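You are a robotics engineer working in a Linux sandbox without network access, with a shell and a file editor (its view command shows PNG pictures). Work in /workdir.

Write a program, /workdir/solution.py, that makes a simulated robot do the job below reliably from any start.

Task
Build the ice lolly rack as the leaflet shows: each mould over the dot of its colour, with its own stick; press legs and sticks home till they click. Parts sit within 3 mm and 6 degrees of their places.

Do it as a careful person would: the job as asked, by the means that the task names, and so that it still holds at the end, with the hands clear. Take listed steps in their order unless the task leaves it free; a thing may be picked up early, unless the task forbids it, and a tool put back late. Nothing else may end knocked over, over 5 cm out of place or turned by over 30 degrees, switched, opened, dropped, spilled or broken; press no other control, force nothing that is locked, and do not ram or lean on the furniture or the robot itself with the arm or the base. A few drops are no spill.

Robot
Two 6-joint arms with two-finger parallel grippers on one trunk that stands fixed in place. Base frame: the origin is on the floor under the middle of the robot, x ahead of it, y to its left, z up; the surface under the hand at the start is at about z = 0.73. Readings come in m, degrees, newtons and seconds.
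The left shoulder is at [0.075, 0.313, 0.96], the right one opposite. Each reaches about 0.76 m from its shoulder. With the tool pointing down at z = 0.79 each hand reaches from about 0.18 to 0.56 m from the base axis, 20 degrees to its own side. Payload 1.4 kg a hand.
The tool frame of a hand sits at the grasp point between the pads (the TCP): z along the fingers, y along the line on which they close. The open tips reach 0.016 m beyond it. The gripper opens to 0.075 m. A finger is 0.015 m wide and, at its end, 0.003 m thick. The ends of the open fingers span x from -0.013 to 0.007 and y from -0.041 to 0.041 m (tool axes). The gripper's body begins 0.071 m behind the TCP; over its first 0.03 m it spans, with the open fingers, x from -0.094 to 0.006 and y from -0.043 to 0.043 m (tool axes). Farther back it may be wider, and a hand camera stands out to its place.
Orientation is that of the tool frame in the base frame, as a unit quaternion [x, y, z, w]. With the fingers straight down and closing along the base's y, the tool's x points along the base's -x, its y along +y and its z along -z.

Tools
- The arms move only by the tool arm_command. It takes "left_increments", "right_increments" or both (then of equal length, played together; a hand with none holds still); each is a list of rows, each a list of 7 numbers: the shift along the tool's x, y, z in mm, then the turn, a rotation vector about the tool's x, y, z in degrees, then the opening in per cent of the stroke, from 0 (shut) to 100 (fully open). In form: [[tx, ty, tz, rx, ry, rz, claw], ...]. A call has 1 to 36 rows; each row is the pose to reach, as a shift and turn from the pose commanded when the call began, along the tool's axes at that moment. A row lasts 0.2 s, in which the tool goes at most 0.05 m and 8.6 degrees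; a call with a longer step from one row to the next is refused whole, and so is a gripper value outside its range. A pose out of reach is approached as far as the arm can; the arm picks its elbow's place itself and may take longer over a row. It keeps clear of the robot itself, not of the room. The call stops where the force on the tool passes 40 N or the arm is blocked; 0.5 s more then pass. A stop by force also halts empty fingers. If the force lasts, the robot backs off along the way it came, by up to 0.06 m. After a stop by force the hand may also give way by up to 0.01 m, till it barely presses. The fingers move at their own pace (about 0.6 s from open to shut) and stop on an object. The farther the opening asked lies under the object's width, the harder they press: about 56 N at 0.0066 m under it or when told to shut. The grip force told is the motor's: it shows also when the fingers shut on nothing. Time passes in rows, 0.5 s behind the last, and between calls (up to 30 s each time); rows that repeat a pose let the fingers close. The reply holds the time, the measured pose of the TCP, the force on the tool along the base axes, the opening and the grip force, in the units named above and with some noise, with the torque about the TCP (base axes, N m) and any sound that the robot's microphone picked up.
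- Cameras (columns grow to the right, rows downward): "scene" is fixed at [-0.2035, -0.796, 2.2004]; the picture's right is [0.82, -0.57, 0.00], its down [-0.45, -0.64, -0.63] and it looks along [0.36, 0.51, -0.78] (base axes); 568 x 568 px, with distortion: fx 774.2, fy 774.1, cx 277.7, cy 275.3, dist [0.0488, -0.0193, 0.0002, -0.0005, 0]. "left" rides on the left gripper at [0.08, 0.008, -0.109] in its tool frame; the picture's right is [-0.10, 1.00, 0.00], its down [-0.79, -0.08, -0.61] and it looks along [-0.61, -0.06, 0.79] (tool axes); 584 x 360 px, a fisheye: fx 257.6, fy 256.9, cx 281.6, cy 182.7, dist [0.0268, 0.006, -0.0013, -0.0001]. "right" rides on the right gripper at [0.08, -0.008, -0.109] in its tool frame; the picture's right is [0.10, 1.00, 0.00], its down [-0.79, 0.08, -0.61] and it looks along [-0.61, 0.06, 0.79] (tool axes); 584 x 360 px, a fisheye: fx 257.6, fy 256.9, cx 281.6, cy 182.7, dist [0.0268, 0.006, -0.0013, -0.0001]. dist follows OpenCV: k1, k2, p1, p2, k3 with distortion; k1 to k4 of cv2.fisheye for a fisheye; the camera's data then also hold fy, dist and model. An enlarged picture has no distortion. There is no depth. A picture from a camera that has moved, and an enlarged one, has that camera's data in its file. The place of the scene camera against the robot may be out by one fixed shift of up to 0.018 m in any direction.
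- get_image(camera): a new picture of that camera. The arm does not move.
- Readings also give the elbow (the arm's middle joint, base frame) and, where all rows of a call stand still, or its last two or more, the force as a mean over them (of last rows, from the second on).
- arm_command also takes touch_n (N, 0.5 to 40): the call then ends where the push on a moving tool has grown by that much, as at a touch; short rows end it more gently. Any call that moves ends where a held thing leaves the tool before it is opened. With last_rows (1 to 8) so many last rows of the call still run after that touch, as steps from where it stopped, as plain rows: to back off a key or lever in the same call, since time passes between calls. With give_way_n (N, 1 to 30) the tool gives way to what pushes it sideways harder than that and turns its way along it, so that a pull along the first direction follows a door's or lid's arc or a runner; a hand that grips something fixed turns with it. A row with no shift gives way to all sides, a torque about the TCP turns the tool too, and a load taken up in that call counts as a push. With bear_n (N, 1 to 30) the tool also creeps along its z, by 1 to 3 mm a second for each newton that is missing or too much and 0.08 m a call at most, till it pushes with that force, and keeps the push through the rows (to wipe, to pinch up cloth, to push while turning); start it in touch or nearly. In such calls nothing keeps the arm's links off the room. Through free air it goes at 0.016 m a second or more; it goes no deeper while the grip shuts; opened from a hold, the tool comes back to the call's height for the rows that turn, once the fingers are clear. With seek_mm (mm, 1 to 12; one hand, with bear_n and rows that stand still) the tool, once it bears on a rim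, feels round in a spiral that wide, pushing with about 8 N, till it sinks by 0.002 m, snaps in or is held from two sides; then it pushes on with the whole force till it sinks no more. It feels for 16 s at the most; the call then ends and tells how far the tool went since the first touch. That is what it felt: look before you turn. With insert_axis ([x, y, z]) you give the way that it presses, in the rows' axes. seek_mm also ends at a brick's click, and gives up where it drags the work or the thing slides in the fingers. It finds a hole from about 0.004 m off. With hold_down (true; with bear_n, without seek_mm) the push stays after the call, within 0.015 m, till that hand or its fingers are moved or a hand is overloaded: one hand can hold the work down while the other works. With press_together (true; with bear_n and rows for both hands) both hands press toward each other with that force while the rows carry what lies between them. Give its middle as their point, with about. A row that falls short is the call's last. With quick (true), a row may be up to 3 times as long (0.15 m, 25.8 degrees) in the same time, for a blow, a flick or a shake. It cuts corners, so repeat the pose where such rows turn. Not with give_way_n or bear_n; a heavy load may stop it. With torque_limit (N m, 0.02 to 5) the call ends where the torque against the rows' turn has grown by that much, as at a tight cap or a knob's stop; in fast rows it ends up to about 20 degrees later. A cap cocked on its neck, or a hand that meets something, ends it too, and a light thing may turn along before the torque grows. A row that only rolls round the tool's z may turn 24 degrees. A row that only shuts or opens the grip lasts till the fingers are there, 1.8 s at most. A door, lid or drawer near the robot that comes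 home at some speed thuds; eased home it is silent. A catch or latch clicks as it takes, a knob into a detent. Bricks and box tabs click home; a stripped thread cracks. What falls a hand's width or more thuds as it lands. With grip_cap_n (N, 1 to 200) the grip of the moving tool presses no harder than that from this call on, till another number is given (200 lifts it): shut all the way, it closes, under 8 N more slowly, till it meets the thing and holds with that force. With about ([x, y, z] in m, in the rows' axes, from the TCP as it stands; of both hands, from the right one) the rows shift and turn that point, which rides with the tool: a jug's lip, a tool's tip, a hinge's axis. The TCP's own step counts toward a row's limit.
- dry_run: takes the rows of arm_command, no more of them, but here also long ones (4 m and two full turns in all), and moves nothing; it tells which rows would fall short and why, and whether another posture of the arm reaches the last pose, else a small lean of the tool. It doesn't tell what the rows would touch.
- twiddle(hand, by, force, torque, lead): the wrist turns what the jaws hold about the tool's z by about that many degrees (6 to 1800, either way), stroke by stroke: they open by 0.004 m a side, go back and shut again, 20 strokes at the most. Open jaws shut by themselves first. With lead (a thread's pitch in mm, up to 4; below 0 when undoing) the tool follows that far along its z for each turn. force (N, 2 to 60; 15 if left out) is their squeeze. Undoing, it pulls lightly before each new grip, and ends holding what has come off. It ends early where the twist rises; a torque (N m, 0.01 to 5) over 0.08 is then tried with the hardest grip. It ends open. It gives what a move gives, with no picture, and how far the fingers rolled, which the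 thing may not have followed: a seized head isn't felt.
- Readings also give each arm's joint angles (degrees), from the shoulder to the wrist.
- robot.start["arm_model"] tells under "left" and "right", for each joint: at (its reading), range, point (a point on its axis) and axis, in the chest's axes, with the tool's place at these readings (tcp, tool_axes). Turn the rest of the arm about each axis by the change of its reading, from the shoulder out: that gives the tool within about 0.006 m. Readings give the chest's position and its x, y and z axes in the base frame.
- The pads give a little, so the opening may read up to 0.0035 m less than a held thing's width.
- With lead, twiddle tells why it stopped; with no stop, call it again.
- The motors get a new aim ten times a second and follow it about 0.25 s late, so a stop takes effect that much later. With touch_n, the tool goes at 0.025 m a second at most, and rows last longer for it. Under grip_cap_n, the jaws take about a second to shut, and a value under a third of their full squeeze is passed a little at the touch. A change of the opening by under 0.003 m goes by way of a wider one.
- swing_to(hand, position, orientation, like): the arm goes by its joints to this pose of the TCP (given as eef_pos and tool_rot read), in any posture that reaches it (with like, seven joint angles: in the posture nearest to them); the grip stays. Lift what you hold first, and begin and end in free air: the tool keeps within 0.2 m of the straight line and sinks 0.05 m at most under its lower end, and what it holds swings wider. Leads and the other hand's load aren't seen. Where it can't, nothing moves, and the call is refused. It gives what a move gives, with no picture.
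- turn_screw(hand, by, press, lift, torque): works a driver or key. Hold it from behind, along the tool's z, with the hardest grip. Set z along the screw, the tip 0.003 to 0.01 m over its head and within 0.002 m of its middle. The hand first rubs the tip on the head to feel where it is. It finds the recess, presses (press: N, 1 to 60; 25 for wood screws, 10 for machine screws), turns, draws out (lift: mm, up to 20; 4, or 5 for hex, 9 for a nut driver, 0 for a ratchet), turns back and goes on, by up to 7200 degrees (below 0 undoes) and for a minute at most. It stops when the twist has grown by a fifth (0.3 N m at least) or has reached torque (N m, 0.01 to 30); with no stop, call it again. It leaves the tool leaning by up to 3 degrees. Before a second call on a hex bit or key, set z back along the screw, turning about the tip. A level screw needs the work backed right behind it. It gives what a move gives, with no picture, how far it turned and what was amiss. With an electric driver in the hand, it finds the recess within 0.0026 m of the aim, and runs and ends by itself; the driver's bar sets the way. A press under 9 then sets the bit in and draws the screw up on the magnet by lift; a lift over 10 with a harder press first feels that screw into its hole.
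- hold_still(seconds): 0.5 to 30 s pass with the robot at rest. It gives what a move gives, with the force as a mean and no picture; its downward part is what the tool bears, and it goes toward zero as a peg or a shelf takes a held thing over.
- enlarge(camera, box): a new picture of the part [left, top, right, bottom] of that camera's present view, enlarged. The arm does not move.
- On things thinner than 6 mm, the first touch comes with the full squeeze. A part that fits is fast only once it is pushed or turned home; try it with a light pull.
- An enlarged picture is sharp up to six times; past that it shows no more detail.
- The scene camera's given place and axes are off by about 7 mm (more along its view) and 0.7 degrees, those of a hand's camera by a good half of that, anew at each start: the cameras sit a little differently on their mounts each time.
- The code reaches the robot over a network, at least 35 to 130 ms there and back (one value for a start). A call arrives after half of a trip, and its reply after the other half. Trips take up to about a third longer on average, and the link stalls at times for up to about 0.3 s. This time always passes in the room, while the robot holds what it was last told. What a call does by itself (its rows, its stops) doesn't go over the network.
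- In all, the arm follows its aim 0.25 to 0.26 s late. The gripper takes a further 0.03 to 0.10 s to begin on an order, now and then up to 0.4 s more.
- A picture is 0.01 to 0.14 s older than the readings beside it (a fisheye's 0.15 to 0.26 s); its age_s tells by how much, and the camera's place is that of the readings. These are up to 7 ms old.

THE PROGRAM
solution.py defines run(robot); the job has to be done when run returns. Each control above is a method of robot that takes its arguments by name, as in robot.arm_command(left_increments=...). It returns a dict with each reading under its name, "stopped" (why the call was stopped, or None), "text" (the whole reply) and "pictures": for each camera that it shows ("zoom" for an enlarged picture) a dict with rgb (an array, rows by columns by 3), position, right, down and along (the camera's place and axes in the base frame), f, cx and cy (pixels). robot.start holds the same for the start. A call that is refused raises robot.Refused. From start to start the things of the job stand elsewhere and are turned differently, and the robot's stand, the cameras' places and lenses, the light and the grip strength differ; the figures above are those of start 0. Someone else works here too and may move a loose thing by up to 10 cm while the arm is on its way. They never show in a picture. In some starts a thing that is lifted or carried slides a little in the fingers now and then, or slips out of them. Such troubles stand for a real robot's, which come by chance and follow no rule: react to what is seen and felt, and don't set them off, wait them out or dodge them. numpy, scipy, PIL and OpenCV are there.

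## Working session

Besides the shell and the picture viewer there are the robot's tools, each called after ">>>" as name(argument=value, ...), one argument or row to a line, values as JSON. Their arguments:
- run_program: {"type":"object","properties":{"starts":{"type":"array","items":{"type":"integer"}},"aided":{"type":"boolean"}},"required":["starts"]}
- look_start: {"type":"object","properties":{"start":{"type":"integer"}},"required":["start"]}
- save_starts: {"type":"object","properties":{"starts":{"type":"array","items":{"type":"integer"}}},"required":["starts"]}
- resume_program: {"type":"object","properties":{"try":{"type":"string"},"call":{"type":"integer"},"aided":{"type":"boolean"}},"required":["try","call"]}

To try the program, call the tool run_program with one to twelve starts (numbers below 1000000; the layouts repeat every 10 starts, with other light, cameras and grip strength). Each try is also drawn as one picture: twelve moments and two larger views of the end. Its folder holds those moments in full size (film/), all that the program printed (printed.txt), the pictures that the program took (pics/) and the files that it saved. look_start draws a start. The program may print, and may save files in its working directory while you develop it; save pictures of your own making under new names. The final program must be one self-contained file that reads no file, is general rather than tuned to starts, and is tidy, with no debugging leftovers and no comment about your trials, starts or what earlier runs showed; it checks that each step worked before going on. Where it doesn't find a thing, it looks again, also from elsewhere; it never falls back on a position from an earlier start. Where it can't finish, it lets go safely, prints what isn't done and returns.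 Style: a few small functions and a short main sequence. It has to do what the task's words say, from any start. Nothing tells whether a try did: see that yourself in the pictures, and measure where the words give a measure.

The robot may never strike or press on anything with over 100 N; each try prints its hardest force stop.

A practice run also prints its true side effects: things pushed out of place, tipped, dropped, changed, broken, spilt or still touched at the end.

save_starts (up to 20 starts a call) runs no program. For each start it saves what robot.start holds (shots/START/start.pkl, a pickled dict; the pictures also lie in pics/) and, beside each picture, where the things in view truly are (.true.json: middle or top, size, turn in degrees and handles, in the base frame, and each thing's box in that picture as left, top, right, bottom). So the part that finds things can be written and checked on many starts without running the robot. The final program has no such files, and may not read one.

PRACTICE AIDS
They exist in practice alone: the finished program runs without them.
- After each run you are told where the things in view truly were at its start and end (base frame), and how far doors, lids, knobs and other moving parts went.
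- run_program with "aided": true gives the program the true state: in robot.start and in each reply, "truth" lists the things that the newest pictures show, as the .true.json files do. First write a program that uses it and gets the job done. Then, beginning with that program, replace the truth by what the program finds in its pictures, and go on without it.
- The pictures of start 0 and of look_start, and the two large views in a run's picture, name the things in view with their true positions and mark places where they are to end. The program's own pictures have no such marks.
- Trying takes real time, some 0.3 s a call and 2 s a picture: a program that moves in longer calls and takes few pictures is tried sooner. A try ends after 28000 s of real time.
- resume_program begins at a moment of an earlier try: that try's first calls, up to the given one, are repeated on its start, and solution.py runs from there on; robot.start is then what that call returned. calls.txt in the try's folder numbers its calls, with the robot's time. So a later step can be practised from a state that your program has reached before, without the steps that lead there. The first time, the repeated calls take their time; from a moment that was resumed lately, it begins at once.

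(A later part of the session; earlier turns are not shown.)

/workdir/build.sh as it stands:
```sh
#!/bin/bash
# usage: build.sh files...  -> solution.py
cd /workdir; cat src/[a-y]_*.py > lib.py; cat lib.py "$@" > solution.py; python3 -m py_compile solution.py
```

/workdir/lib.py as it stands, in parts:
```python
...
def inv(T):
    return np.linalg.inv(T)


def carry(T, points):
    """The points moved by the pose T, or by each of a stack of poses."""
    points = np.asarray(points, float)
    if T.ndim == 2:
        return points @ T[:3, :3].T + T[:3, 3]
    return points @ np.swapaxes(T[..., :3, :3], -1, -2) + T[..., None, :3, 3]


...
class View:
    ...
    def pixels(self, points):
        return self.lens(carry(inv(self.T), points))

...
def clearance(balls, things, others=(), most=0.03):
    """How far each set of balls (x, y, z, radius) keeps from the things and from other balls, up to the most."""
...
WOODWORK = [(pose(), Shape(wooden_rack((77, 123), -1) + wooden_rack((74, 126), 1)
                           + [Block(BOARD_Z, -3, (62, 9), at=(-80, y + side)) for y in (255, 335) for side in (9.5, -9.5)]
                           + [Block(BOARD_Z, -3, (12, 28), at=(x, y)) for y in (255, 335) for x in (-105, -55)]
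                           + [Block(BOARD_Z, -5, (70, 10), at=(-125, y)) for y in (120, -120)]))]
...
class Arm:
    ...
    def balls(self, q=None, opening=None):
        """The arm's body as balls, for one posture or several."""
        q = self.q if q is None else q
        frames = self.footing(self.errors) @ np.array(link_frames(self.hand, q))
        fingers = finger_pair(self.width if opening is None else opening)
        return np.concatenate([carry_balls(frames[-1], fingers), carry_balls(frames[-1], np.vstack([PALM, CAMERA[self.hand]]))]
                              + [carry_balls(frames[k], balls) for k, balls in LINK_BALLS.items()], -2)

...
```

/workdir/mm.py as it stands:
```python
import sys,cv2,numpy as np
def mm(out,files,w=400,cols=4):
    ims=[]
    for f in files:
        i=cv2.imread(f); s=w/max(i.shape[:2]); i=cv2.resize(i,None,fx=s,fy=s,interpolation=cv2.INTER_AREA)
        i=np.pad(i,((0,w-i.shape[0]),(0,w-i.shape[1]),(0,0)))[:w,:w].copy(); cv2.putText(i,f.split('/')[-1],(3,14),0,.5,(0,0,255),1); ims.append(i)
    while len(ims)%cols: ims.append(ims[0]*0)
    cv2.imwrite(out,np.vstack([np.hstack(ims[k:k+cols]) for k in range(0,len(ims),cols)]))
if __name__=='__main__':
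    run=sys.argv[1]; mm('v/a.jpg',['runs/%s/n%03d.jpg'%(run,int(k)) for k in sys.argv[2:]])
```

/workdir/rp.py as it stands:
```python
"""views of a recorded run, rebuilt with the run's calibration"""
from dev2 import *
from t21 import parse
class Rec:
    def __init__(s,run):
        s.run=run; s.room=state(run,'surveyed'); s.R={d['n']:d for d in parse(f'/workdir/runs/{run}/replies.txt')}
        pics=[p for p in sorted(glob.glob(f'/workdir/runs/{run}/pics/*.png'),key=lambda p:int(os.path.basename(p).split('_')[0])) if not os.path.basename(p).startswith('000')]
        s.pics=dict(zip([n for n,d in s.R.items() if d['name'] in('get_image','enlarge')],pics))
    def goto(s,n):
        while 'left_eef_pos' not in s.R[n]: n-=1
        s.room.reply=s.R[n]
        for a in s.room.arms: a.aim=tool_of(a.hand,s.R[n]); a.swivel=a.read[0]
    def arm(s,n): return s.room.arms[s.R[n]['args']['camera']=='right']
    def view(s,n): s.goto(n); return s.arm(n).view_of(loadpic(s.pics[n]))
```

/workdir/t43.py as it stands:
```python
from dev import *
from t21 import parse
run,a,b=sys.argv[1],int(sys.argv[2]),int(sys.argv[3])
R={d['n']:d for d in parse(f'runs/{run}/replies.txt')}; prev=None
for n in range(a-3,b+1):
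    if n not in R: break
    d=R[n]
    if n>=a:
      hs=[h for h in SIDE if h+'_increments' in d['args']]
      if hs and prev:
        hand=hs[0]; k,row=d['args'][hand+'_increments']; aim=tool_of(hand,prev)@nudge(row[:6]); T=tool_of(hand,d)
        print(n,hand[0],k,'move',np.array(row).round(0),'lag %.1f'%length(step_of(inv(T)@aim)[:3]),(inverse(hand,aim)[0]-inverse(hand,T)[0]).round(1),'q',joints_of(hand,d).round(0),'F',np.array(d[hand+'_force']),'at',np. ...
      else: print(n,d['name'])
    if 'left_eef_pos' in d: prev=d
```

View /workdir/v/b.jpg

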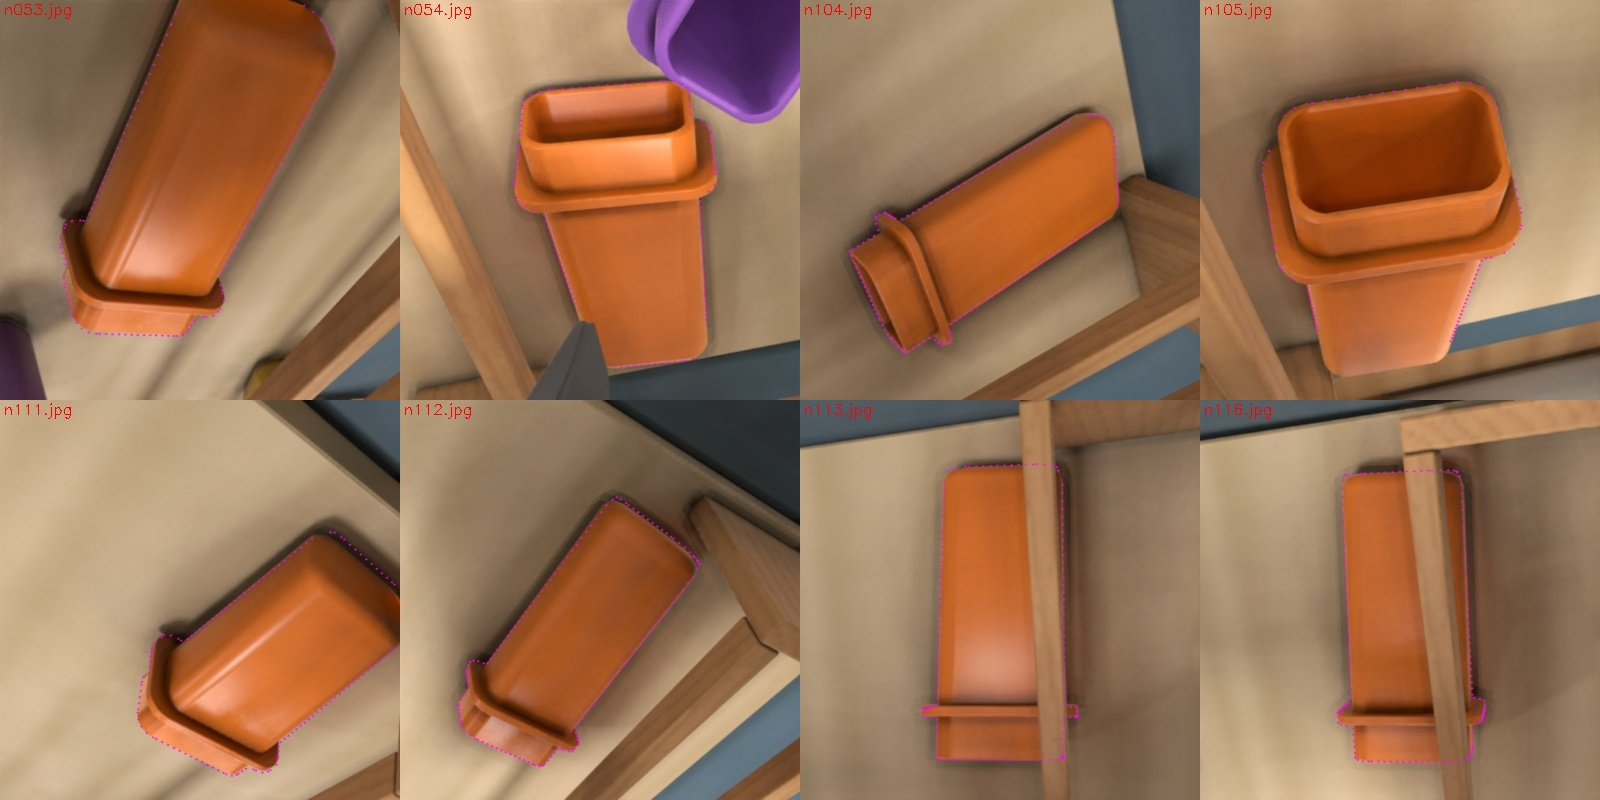

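View /workdir/v/a.jpg

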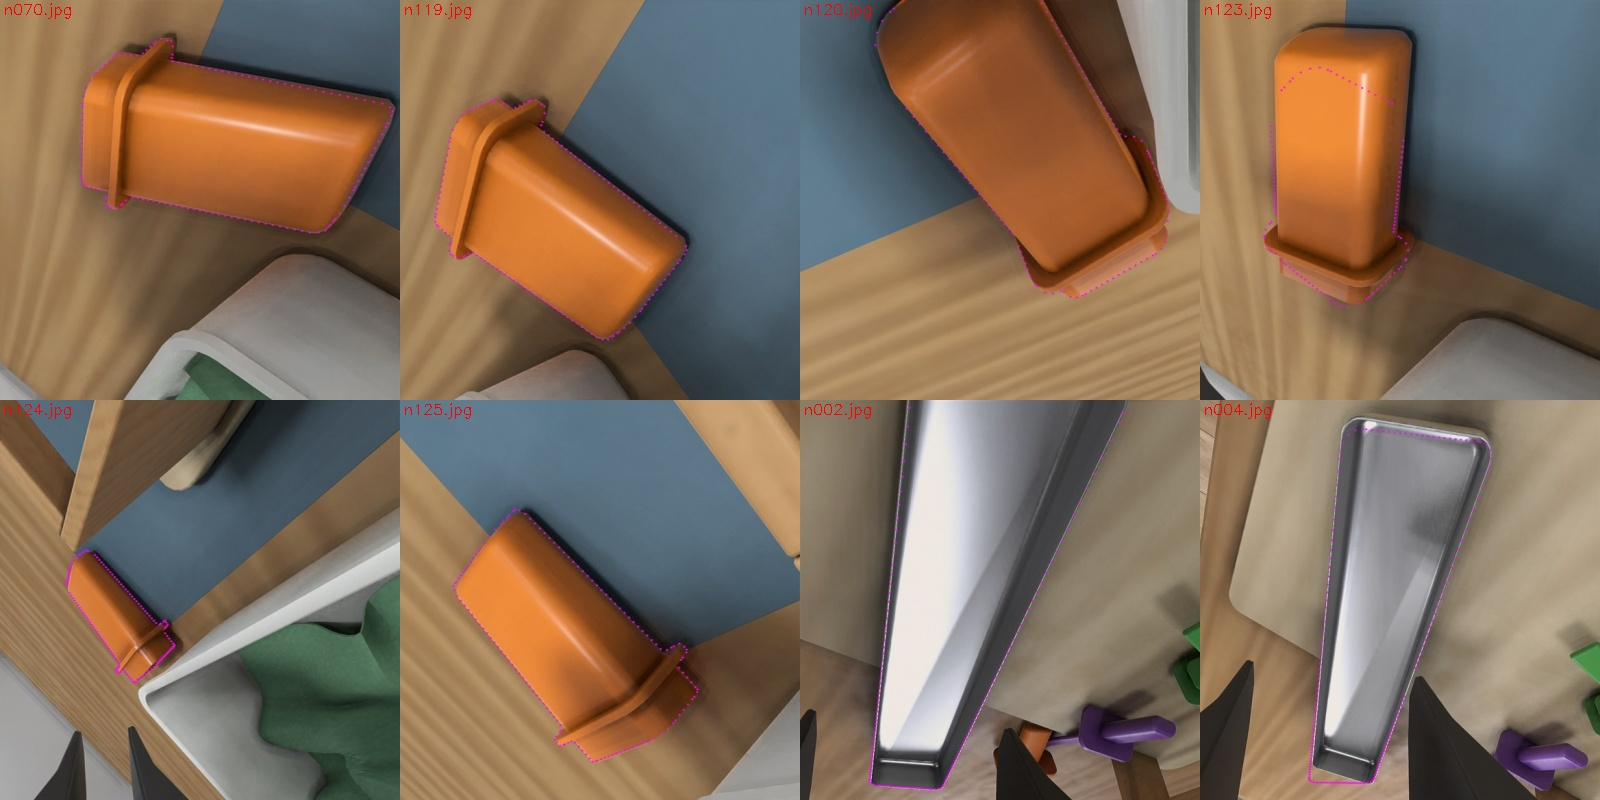

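```bash
cd /workdir; ./build.sh; OMP_NUM_THREADS=1 python3 t43.py 029_start103 464 470 | cut -c1-200; cat > t82.py <<'E'
from rp import *
r=Rec('029_start103'); room=r.room; arm=room.arms[0]
for n in (465,466,467,468,697,698,700,702,704,836,837,839):
    r.goto(n); T=arm.tool; B=arm.balls(); c=clearance(B[:,None],WOODWORK); k=c.argmin()
    w=arm.width; tips=[carry(T,(0,s*w/2,z))*1e3 for s in(1,-1) for z in (0.01,-0.04)]
    print(n,'tcp',T[:3,3]*1e3,'z',T[:3,2],'w%.0f'%(w*1e3),'wood %.1f'%(c[k]*1e3),(B[k,:3]*1e3).round(0),(carry(inv(T),B[k,:3])*1e3).round(0),'fingers',np.array(tips).round(0).tolist())
ims=[]
for n in (454,690,829):
    v=r.view(n); im=v.rgb.copy()
    for s in WOODWORK[0][1].solids[4:8]:
        pass
    for x in (74,82,118,126):
        for z in (39,48):
            P=np.c_[np.full(130,x),np.linspace(164,427,130),np.full(130,z)]/1000
            for p in v.pixels(P):
                if np.abs(p).max()<3000: cv2.circle(im,tuple(np.rint(p).astype(int)),1,(255,0,255) if z==48 else (0,255,255),-1)
    cv2.imwrite('v/w%d.jpg'%n,im[...,::-1]); ims.append('v/w%d.jpg'%n)
from mm import mm; mm('v/a.jpg',ims,500,3)
E
OMP_NUM_THREADS=1 python3 t82.py
```

```text
464 l 2 move [-1. -0. -1.  0. -0. -0. 84.] lag 1.3 [-0.1 -0.3  0.3 -0.3 -0.  -0.2] q [ 14.  60.  64.  62.  -8. -72.] F [ 2.1  0.4 -0.2] at [0.5  0.39 0.76] 
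465 l 3 move [ 0.  0.  0. -0. -0. -0.  0.] lag 4.5 [ 0.1  0.3 -0.5  1.5  0.   0.3] q [ 14.  60.  64.  60.  -8. -72.] F [8.  0.9 0.2] at [0.5  0.39 0.76] 
466 l 5 move [  1.  -0. -31.   0.  -0.  -0.   0.] lag 8.6 [-0.4 -0.9 -0.2  1.  -0.  -0.1] q [ 14.  58.  62.  64.  -8. -72.] F [-0.3  0.2 -3.6] at [0.51 0.39 0.79] 
467 l 2 move [ 3.  4. -8. -1.  0.  1.  0.] lag 8.6 [ 0.1 -0.9  0.2  1.3  0.5  0.8] q [ 13.  59.  61.  66.  -9. -73.] F [ 2.2  0.2 -6.5] at [0.51 0.39 0.79] 
468 l 2 move [ 1.  4. -7. -0.  1.  1.  0.] lag 8.7 [-0.1 -0.9  0.   1.3  0.4  0.4] q [ 13.  59.  60.  66.  -9. -73.] F [-7.4 -1.8 -7.3] at [0.51 0.39 0.79] 
469 l 2 move [ -7. -14.  24.   2.  -2.  -2.   0.] lag 24.3 [ 0.4  2.6 -0.8 -3.9 -0.7 -1.1] q [ 13.  59.  62.  64.  -9. -73.] F [ 3.7  1.1 -1.7] at [0.51 0.39 0.78] 
470 l 3 move [ 0.  1. 13.  0.  0.  0.  0.] lag 3.3 [-0.1  0.5 -0.1  0.  -0.2  0.1] q [ 14.  58.  64.  61.  -9. -73.] F [ 3.1 -0.2 -0.6] at [0.51 0.39 0.77] 
465 tcp [ 51.84 349.54   5.36] z [-0.1   0.12 -0.99] w47 wood -2.3 [ 90. 347.  43.] [ -4. -34. -41.] fingers [[27.0, 352.0, -2.0], [32.0, 346.0, 47.0], [74.0, 350.0, -7.0], [79.0, 344.0, 42.0]]
466 tcp [ 55.22 348.47  27.87] z [-0.1   0.12 -0.99] w47 wood -1.9 [ 85. 344.  39.] [  2. -29. -14.] fingers [[31.0, 350.0, 20.0], [36.0, 345.0, 70.0], [78.0, 349.0, 16.0], [83.0, 343.0, 65.0]]
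467 tcp [ 55.27 346.98  28.48] z [-0.11  0.13 -0.99] w47 wood -1.7 [ 86. 343.  39.] [  2. -29. -14.] fingers [[31.0, 349.0, 21.0], [36.0, 343.0, 71.0], [78.0, 348.0, 16.0], [83.0, 341.0, 65.0]]
468 tcp [ 54.96 348.24  28.68] z [-0.11  0.12 -0.99] w47 wood -2.1 [ 85. 344.  39.] [  2. -29. -14.] fingers [[30.0, 350.0, 22.0], [36.0, 344.0, 71.0], [77.0, 349.0, 16.0], [83.0, 343.0, 65.0]]
697 tcp [ 57.84 381.07  12.53] z [-0.08  0.64 -0.76] w36 wood -2.6 [ 86. 382.  39.] [-20. -25. -22.] fingers [[39.0, 388.0, 7.0], [43.0, 356.0, 45.0], [75.0, 387.0, 3.0], [79.0, 355.0, 41.0]]
698 tcp [ 61.45 364.34  32.45] z [-0.09  0.64 -0.76] w36 wood -1.4 [ 86. 354.  39.] [  2. -24. -14.] fingers [[42.0, 371.0, 27.0], [47.0, 339.0, 65.0], [79.0, 371.0, 23.0], [83.0, 339.0, 61.0]]
700 tcp [ 61.35 363.14  32.75] z [-0.08  0.64 -0.76] w36 wood -1.5 [ 86. 353.  40.] [  2. -24. -14.] fingers [[42.0, 370.0, 27.0], [47.0, 337.0, 65.0], [79.0, 369.0, 23.0], [83.0, 337.0, 61.0]]
702 tcp [ 61.16 361.04  33.32] z [-0.09  0.64 -0.76] w36 wood -1.7 [ 86. 350.  40.] [  2. -24. -14.] fingers [[42.0, 368.0, 28.0], [47.0, 335.0, 66.0], [78.0, 367.0, 23.0], [83.0, 335.0, 61.0]]
704 tcp [ 61.22 358.81  42.93] z [-0.04  0.64 -0.76] w36 wood -3.1 [ 81. 370.  41.] [ -8. -20.   8.] fingers [[43.0, 365.0, 36.0], [45.0, 333.0, 74.0], [79.0, 365.0, 34.0], [80.0, 333.0, 73.0]]
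836 tcp [ 40.54 332.98  17.27] z [-0.11  0.23 -0.97] w39 wood -15.6 [ 77. 239.  45.] [-84.  32. -52.] fingers [[59.0, 336.0, 6.0], [64.0, 324.0, 54.0], [20.0, 335.0, 10.0], [25.0, 324.0, 58.0]]
837 tcp [ 55.68 319.95  36.08] z [-0.11  0.23 -0.97] w39 wood -6.0 [ 80. 321.  41.] [ 3. 24. -7.] fingers [[74.0, 323.0, 24.0], [80.0, 311.0, 73.0], [35.0, 322.0, 29.0], [40.0, 310.0, 77.0]]
839 tcp [ 56.05 315.07  42.95] z [-0.12  0.21 -0.97] w39 wood -6.2 [ 79. 319.  42.] [ 4. 23. -1.] fingers [[74.0, 317.0, 31.0], [80.0, 307.0, 79.0], [35.0, 317.0, 36.0], [41.0, 306.0, 84.0]]
```

View /workdir/v/a.jpg

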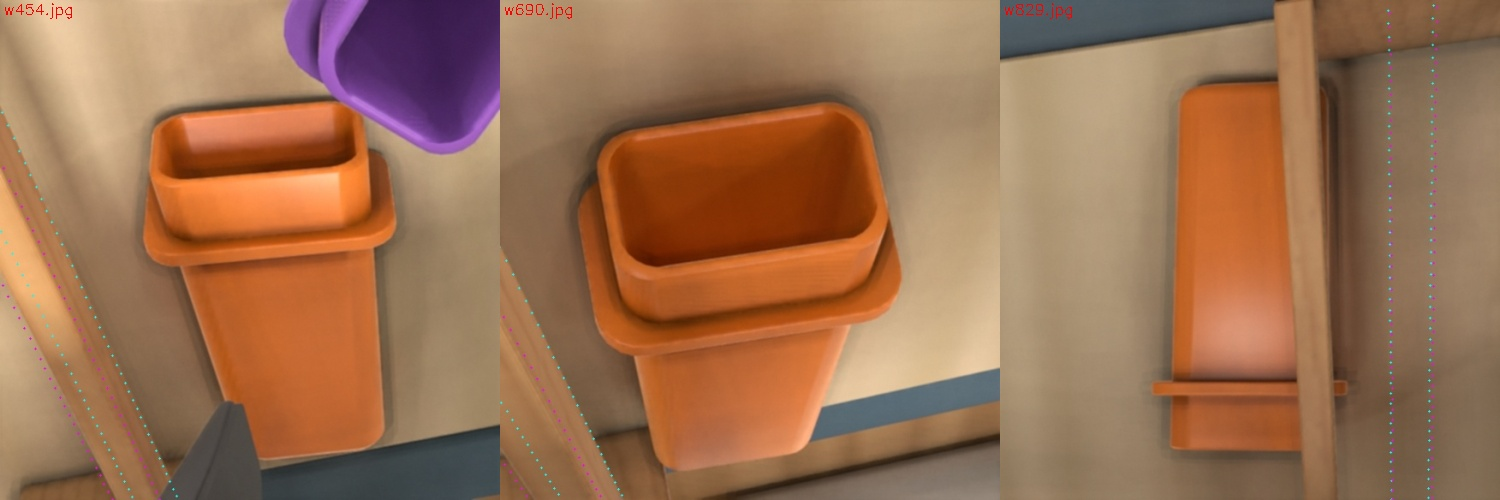

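```bash
cd /workdir; wc -l src/*; cat build.sh final.sh; cat src/j_parts.py
```

```text
   176 src/a_geom.py
    96 src/b_view.py
   162 src/c_shape.py
    83 src/d_model.py
   159 src/e_fit.py
   297 src/f_arm.py
   133 src/g_room.py
   161 src/h_find.py
   190 src/i_plan.py
    55 src/j_parts.py
   274 src/k_moves.py
   258 src/l_place.py
   126 src/m_main.py
  2170 total
#!/bin/bash
# usage: build.sh files...  -> solution.py
cd /workdir; cat src/[a-y]_*.py > lib.py; cat lib.py "$@" > solution.py; python3 -m py_compile solution.py
#!/bin/bash
# the sources without their logging calls -> final.py
cd /workdir; cat src/[a-y]_*.py | grep -vE '^\s*(for view in views: )?(note|show|dump)\(' > final.py; python3 -m py_compile final.py && grep -nE '\b(note|show|dump)\(' final.py; wc -l final.py


# ---------------------------------------------------------------- the kinds of parts

class Kind:
    """A shape, the ways to grip it, and how it goes into its place (lengths given in mm).

    entry is how far it goes down in all, and drop how much of that it may slide by itself. nose is the height in the
    shape that counts for the fit, and span how far that reaches along y. A part with a thin end is lowered straight
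    to the height lead. A blunt one is set down a little aside of its place and with a tilt (degrees about x and y).
    """

    def __init__(self, name, shape, look, entry=0, drop=0, nose=0, span=0, lead=0, aside=(0, 0), tilt=(0, 0), clicks=False):
        self.name, self.shape, self.look, self.tilt, self.clicks = name, shape, look, np.array(tilt), clicks
        self.entry, self.drop, self.span, self.lead = np.array([entry, drop, span, lead]) / 1000
        self.nose, self.aside = nose / 1000 * Z, np.array(aside) / 1000

    def grips(self):
        return Grips(self.shape, np.random.default_rng(0))


class Part:
    """A part, its seat in the base's frame, and the part that it goes onto."""

    def __init__(self, kind, onto=None, y=0, z=0, colour=None):
        self.kind, self.shape, self.look = kind, kind.shape, colour or kind.look
        self.name = f"{colour} {kind.name}" if colour else kind.name
        self.onto, self.seat = onto, pose((0, y / 1000, z / 1000))
        self.pose, self.score, self.failures, self.snags, self.tried = None, 0.0, 0, 0, []
        self.done = self.clicked = self.seen_home = False

    @property
    def goal(self):
        return self.onto.goal @ inv(self.onto.seat) @ self.seat if self.onto else self.pose

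    @property
    def surroundings(self):
        """Points of the part that this one goes onto, near its place."""
        own, under = self.shape.points(self.goal), self.onto.shape.points(self.onto.pose)
        return under[(cdist(under[:, :2], own[:, :2]).min(1) < 0.03) & (under[:, 2] > under[:, 2].max() - 0.02)]


def leaflet_steps(colours):
    """The parts for each step of the leaflet, given the colours of the dots."""
    base = Part(Kind("base", BASE, "white"))
    base.pose, base.score, base.done, base.seen_home = pose(), 1.0, True, True
    pan = Kind("pan", PAN, "grey", entry=11, span=115, aside=(3.5, 3.5), tilt=(1, 5))
    leg = Kind("leg", LEG, "grey", entry=10, nose=-12, aside=(3.5, 3), tilt=(8, 5), clicks=True)
    plate = Part(Kind("plate", PLATE, "white", entry=14, drop=2, nose=-6, span=SLOT_Y, aside=(4, 0), tilt=(0, -6.5)), base, 0, 78)
    mould = Kind("mould", MOULD, None, entry=65, drop=5, lead=14)
    stick = Kind("stick", STICK, None, entry=58, nose=-6, lead=30, clicks=True)
    moulds = [Part(mould, plate, y, 78.5, colour) for y, colour in zip(HOLE_Y, colours)]
    sticks = [Part(stick, onto, y, 93.5, onto.look) for y, onto in zip(HOLE_Y, moulds)]
    return [[base], [Part(pan, base, 0, -11)], [Part(leg, base, y, 2) for y in (SLOT_Y, -SLOT_Y)], [plate], moulds, sticks]
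```

```bash
cd /workdir; cat src/k_moves.py
```

```text
# ---------------------------------------------------------------- taking hold and letting go

SLIDE = np.array([4, 1.2, 4, 4, 8, 4])
FINGERTIP = np.array([0.002, 0, 0.016])


def ways_out(arm, T, first, turning):
    """Sets of ways in two legs from the tool pose T, the plain ones first, each with how fast its room is to grow."""
    back, homeward = -T[:3, 2], unit((carry(arm.footing(arm.errors), SHOULDER[arm.hand]) - T[:3, 3]) * LEVEL)
    sides = unit(BEVELS[BEVELS[:, 2] >= 0] + 0.15 * Z)
    plain = [(0.035 * first, 0.03 * then) for then in (first, Z, unit(Z + homeward))]
    winding = [(far * way, 0.06 * then) for way in (first, back, unit(back + Z), *sides) for far in (0.012, 0.03, 0.06)
               for then in (Z, unit(Z + homeward), back)]
    share = np.array([0, 0.08, 0.2, 0.33, 0.46, 0.6, 0.73, 0.86, 1])[:, None]
    for legs, turn, growth in [(plain, 0, 0.12), (winding, 0, 0.12)] + turning * [(6 * winding, 1, 0.12)] + [(winding, 0, 0)]:
        legs, progress = np.array(legs), np.r_[share, np.ones_like(share[2:])]
        poses = shifted(T, np.concatenate([share * legs[:, :1], legs[:, :1] + share[2:] * legs[:, 1:]], 1))
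        turns = turn * progress * arm.room.random.normal(0, (0.2, 0.2, 0.6), (len(legs), 1, 3))
        poses[..., :3, :3] = Rotation.from_rotvec(turns.reshape(-1, 3)).as_matrix().reshape(len(legs), -1, 3, 3) @ T[:3, :3]
        yield poses, growth


def way_out(arm, T, opening, things, load=None):
    """Two poses by which the tool gets from T into free air, with a load of balls in its frame; or None."""
    first = -T[:3, 2] if load is None else Z
    bodies = [] if load is None else [lambda poses: carry_balls(poses, load)]
    bodies.append(lambda poses: arm.balls(arm.solve(poses)[0], opening))
    for ways, growth in ways_out(arm, T, first, load is not None):
        spare = arm.spare(ways)
        ways = ways[(spare > np.minimum(spare[:, :1] - 0.3, 1.5)).all(1)]
        merit = 0.02 * unit(ways[:, 1, :3, 3] - T[:3, 3]) @ first - gap(T, ways[:, -1])[1] / 1000
        for body, near in product(bodies, (things[:len(GROUND)], things[len(GROUND):] + arm.room.stand)):
            if len(ways):
                space = clearance(body(ways), near, arm.other.balls(), 0.015)
                least = np.minimum(space[:, :1] + growth * length(ways[..., :3, 3] - T[:3, 3]), 0.003 + 0.02 * growth) - 0.0006
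                good = (space >= least).all(1) & (space[:, -1] > 0.006)
                ways, merit = ways[good], (merit + np.sqrt(space.clip(0)).mean(1))[good]
        if len(ways):
            return ways[np.argmax(merit + arm.room.random.normal(0, 0.002, len(ways))), [8, -1]]


def withdraw(arm):
    """Draw the hand, with what it holds, into free air."""
    load = arm.load and carry_balls(arm.in_hand, arm.load.shape.balls)
    way = way_out(arm, arm.tool, max(arm.opening, arm.width), arm.room.things(arm.load), load)
    if not arm.thread([shifted(arm.tool, 0.04 * Z) if arm.load else backed(arm.tool, 0.04)] if way is None else way):
        raise Snag(f"the {arm.hand} hand is caught on something")


def let_go(arm, wider=0.009):
    """Open the fingers a little and draw the hand away."""
    arm.set_opening(arm.width + wider)
    arm.load.pose = arm.load.goal if arm.load.done else arm.tool @ arm.in_hand
    arm.load = None
    withdraw(arm)


def held_match(arm, views):
    """The best match for the load, which may have slid or turned between the pads."""
    part, pad, things = arm.load, pose(PAD_POINT), arm.room.things(arm.load)
    moves = step_of(inv(arm.in_hand) @ pad @ SMALL_STEPS @ inv(pad) @ arm.in_hand) / 0.01 * SLIDE[:, None]
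    turns = np.array([0, 1, -1, 2.5, -2.5, 4.5, -4.5, 7, -7]) * min(10, 0.6 / part.shape.radius)
    slid = [arm.tool @ pad @ nudge((x, 0, z, 0, turn, 0)) @ inv(pad) @ arm.in_hand
            for x, z in ((0, 0), (0, 8), (8, 0), (-8, 0)) for turn in turns]
    match = best_fit(part.shape, part.look, slid[:3], views, moves.T @ moves, things, (0.006, 0.012))
    if match.score < 0.78:
        match = better(match, best_fit(part.shape, part.look, slid[3:], views, moves.T @ moves, things, enough=0.8))
    if match.score < 0.55 and len(views) > 2 and not part.shape.rim:
        middle = carry(part.pose, part.shape.middle)
        starts = guesses(part.shape, part.look, views, ANY_TURNS[:3000], middle - 0.04, middle + 0.04, 8)
        match = better(match, best_fit(part.shape, part.look, starts, views, [8] * 6, things))
    return match


def watch(arm, sharp, *more):
    """Measure how the load lies in the hand, to so many metres. Returns the pictures, which show more points too."""
    part, views = arm.load, []
    points = np.vstack([part.shape.points(arm.tool @ arm.in_hand), *more])
    own = arm.look(widened(points, 0.015))
    for view in chain([own], islice(close_views(arm.other, points, part, 0.04, 0.15, [own]), 4)):
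        views.append(view)
        match = held_match(arm, views)
        note("watch", match.score, 1e3 * match.blur(part.shape.points(match.pose)), step_of(inv(arm.tool) @ match.pose @ inv(arm.in_hand)), arm.width, view=view, draw=[(match.pose, part.shape)])
        if match.score > 0.78 and match.blur(part.shape.points(match.pose)) < sharp:
            break
    if match.score < 0.45:
        if arm.width < 0.001:
            arm.lose()
        raise Trouble(f"the {part.name} is not seen well in the hand")
    arm.in_hand = inv(arm.tool) @ match.pose
    return views


def grasp(arm, part, grip, width, way_in, square):
    """Go to a part, see just where it is, and shut the fingers on it. square is the grip without its skew."""
    planned, points = part.pose, part.shape.points(part.pose)
    arm.travel(arm.solve(way_in[1])[0])
    if not arm.sees(points[length(points - (planned @ grip)[:3, 3]) < 0.06]):
        arm.thread(way_in[:1])
    view, things = arm.look(part.shape.points(planned, 0.014)), arm.room.things(part)
    T, score, *_ = best_fit(part.shape, part.look, [planned], [view], [1.5] * 6, things, (0.005, 0.008), 0.7)
    note("pre-grasp", score, step_of(inv(planned) @ T), view=view, draw=[(T, part.shape)])
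    if score < 0.4:
        T, (shown, *_, covered) = planned, outline(view, part.shape, planned, things)
        if len(shown) > 20 + covered / 2:
            raise Trouble(f"the {part.name} is no longer where it was")
    there = arm.thread([T @ inv(planned) @ way_in[0], T @ grip]) and arm.settle(T @ grip, 0.0015)
    miss, opening = step_of(inv(arm.tool) @ T @ grip), arm.opening
    if there:
        arm.set_opening(0)
    note("gripped", miss, arm.width, width)
    if not there or abs(arm.width - width) > 0.005:
        arm.set_opening(opening)
        arm.trace(T @ inv(planned) @ way_in, 0.007)
        raise Snag(f"the fingers have missed the {part.name}")
    arm.load, arm.in_hand = part, nudge(miss * (1, 0, 1, 0, 1, 0)) @ inv(square)
    return T @ inv(planned)


def pick_up(arm, part, numbers, rub):
    """Pick a part up with a grip; it may rub so deep on its way out. Returns False, with nothing touched, if there is no way."""
    arm.other.park()
    things = arm.room.things(part)
    (grip, square), (width, _), _ = part.kind.grips.make(numbers * np.array([[1] * 7, [1] * 5 + [0] * 2]))
    opening, T = opening_for(width, numbers), part.pose @ grip
    way_in = way_out(arm, T, opening, things + [(part.pose, part.shape)])
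    load = carry_balls(inv(grip), part.shape.balls) - (0, 0, 0, rub)
    lift = way_out(arm, T, width, things if part.failures < 2 else arm.room.fixed, load)
    if way_in is None or lift is None:
        return False
    arm.set_opening(opening)
    try:
        arm.route(arm.solve(way_in[1])[0], 0.02)
    except NoWay:
        return False
    part.tried.append(T)
    lift, start = grasp(arm, part, grip, width, way_in, square) @ lift, arm.tool
    if not arm.thread(lift):
        arm.thread([start] if gap(arm.tool, start)[0] < gap(lift[0], start)[0] + 0.005 else [lift[0], start], 0.012)
        let_go(arm)
        raise Snag(f"the {part.name} is caught on something")
    return True


def touch(room, spot, way=0.033 * Z, pushed=None):
    """Set the shut fingertips of a hand on a spot from which they can go some way. Returns the arm and the tool's pose."""
    poses = shifted(ANY_TURNS[ANY_TURNS[:, 2, 2] < -0.45], spot) @ pose(-FINGERTIP)
    checks = ((0.007 * Z, None), (0.04 * Z, None), (0.007 * Z + way, pushed))
    costs = np.array([sum(pose_costs(arm, shifted(poses, by), 0.003, room.things(but)) for by, but in checks)
                      + 8 * (1 + poses[:, 2, 2]) + 99 * bool(arm.load) for arm in room.arms])
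    if costs.min() > 10:
        raise NoWay("no finger reaches the spot to press on")
    which, k = np.unravel_index(costs.argmin(), costs.shape)
    arm, T = room.arms[which], poses[k]
    arm.other.park()
    arm.set_opening(0.003)
    arm.travel(arm.solve(shifted(T, 0.04 * Z))[0])
    if not arm.thread([shifted(T, 0.005 * Z)]):
        raise Snag(f"the {arm.hand} hand is caught on something")
    arm.trace([shifted(T, -0.002 * Z)], 0.0025)
    return arm, T


def better_spots(room, part):
    """The free ways along which a part can slide to where it can be gripped, not near the table's edge; the best first."""
    moved, things, costs = copy.copy(part), room.things(part), {}
    for way in np.c_[np.vstack([0.035 * OCTAGON, 0.07 * OCTAGON]), np.zeros(16)]:
        space = clearance(carry_balls(shifted(part.pose, np.linspace(0, way, 15)), part.shape.balls)[..., None, :], things)
        inward = (way > -0.001) | (part.pose[:3, 3] + way > TABLE_LOW + 0.1 * LEVEL)
        if (space > np.minimum(space[0], 0) - 0.004).all() and inward.all():
            moved.pose = shifted(part.pose, way)
            lifted = carry_balls(shifted(moved.pose, np.linspace(0, 0.07 * Z, 8)), part.shape.balls)
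            grip = min(pick_grips(arm, moved, things)[1].min(initial=99) for arm in room.arms)
            costs[tuple(way)] = grip + 20 * length(way) + 3 * ramp(clearance(lifted, things[len(GROUND):]).min(), 0.02, 0)
    note("spots", [(np.array(way) * 1e3, round(float(cost), 1)) for way, cost in costs.items()])
    return np.array([way for way in sorted(costs, key=costs.get) if costs[way] < 6])


def shove(room, part):
    """Push a lying part from its side with the fingertips to where it can be gripped better."""
    for way in better_spots(room, part):
        behind = carry(part.pose, part.shape.middle) - np.arange(0, 0.2, 0.003)[:, None] * unit(way)
        spot = behind[np.argmax(part.shape.distance(carry(inv(part.pose), behind)) > 0.018)]
        stroke = way + 0.018 * unit(way)
        with contextlib.suppress(NoWay):
            arm, T = touch(room, spot, stroke, part)
            note("shove", arm.hand, way * 1e3, spot * 1e3)
            arm.thread([shifted(T, stroke)])
            part.pose = shifted(part.pose, way)
            return withdraw(arm)


def fetch(room, part):
    """Pick the part up in the way that suits the rest of its journey best. A hard one is left for later at first."""
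    options, grips = [], part.kind.grips
    for arm in room.arms if part.snags < 3 else []:
        numbers, costs = pick_grips(arm, part, room.things(part), (1, 5)[part.failures % 2])
        able = np.flatnonzero(costs < (10 if part.failures else 2.5))
        if len(able):
            T, width, _ = grips.make(numbers[able] * (1, 1, 1, 1, 1, 0, 0))
            onward = place_costs(arm, part, T, width).min(0)
            if (costs[able] + onward).min() > costs[0] + 2.5:
                after = onward_costs(arm.other, part)
                for k in np.sort(thinned(numbers[able, :5], 1.5 * grips.cell))[:40]:
                    onward[k] = min(onward[k], (grips.beside(T[k], width[k]) + after).min())
            options += [(cost, arm, grip) for cost, grip in zip(costs[able] + onward, numbers[able]) if cost < 20]
    options.sort(key=lambda option: option[0])
    for rub, (_, arm, numbers) in product((0, 0.005)[:part.failures + 1], options[:20]):
        note("try", arm.hand, _, numbers, rub)
        if pick_up(arm, part, numbers, rub):
            return arm
    part.snags %= 3
    if part.failures > 3 and part.shape.points(part.pose)[:, 2].max() < BOARD_Z / 1000 + 0.055:
        shove(room, part)
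    raise NoWay(f"neither hand can get at the {part.name}")


def hand_over(giver, grip, width, T):
    """Pass the load at the pose T to the other hand, which takes it with a grip; not so if it has slid in the fingers."""
    taker, part, before = giver.other, giver.load, giver.in_hand
    if clearance(giver.balls(giver.solve(T @ inv(before))[0])[None], [], taker.balls(), 0.1)[0] < 0.1:
        taker.park()
    giver.travel(giver.solve(T @ inv(before))[0])
    taker.set_opening(width + 0.012)
    watch(giver, 0.0016)
    far, angle = gap(before, giver.in_hand)
    if far > 0.004 or angle > 6:
        return giver
    part.pose = giver.tool @ giver.in_hand
    grasp(taker, part, grip, width, np.array([backed(part.pose @ grip, by) for by in (0.03, 0.06)]), grip)
    let_go(giver, 0.012)
    return taker


def ready_hand(arm):
    """Pass the load from hand to hand till it is held so that it can go into its place."""
    part, grips = arm.load, arm.load.kind.grips
    for _ in range(7):
        own = held_costs(arm).min()
        passed = grips.beside(inv(arm.in_hand), arm.width + 0.001) + onward_costs(arm.other, part) if own > 3 else np.zeros(0)
        better = [k for k in np.argsort(passed)[:30] if passed[k] < (own - 0.5 if own < 10 else 20)]
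        meetings = ((k, meeting(arm, grips.T[k], grips.width[k])) for k in better)
        k, T = next(((k, T) for k, T in meetings if T is not None), (None, None))
        note("own", arm.hand, own, "pass", None if k is None else (passed[k], grips.width[k], step_of(grips.T[k]), step_of(T)))
        if T is None and own < 10:
            return arm
        if T is None:
            break
        arm = hand_over(arm, grips.T[k], grips.width[k], T)
        dump(arm.room, "passed " + part.name)
    raise NoWay(f"the {part.name} can't be brought into a fitting grip")


def put_down(arm):
    """Lay the load on a free spot of the board."""
    room, shape, things = arm.room, arm.load.shape, arm.room.things(arm.load)
    arm.other.park()
    poses = ANY_WAY_UP @ pose(-shape.middle)
    depth = -shape.points(poses)[..., 2].min(1)
    drawn = room.random.choice(len(poses), 6000, p=softmax(-depth / 0.012))
    spots = room.random.uniform((-0.13, -0.4, 0.001), (0.05, 0.4, 0.009), (len(drawn), 3)) + depth[drawn, None] * Z
    poses = shifted(poses[drawn], spots + BOARD_Z / 1000 * Z)
    keep = np.flatnonzero(arm.solve(shifted(poses, 0.05 * Z) @ inv(arm.in_hand))[1] > 3)[:1500]
    if not len(keep):
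        raise NoWay(f"the {arm.load.name} can't be laid down")
    ways = [shifted(poses[keep], by * Z) for by in (0, 0.025, 0.05)]
    space = np.min([clearance(carry_balls(T, shape.balls), things[len(GROUND):], most=0.04) for T in ways], 0)
    cost = sum(pose_costs(arm, T @ inv(arm.in_hand), arm.width + 0.009, things) for T in ways)
    T = poses[keep[np.argmin(cost + 150 * spots[keep, 2] + 0.05 / space.clip(0.001))]] @ inv(arm.in_hand)
    arm.travel(arm.solve(shifted(T, 0.05 * Z))[0])
    arm.thread([T], 0.02)
    let_go(arm)
```

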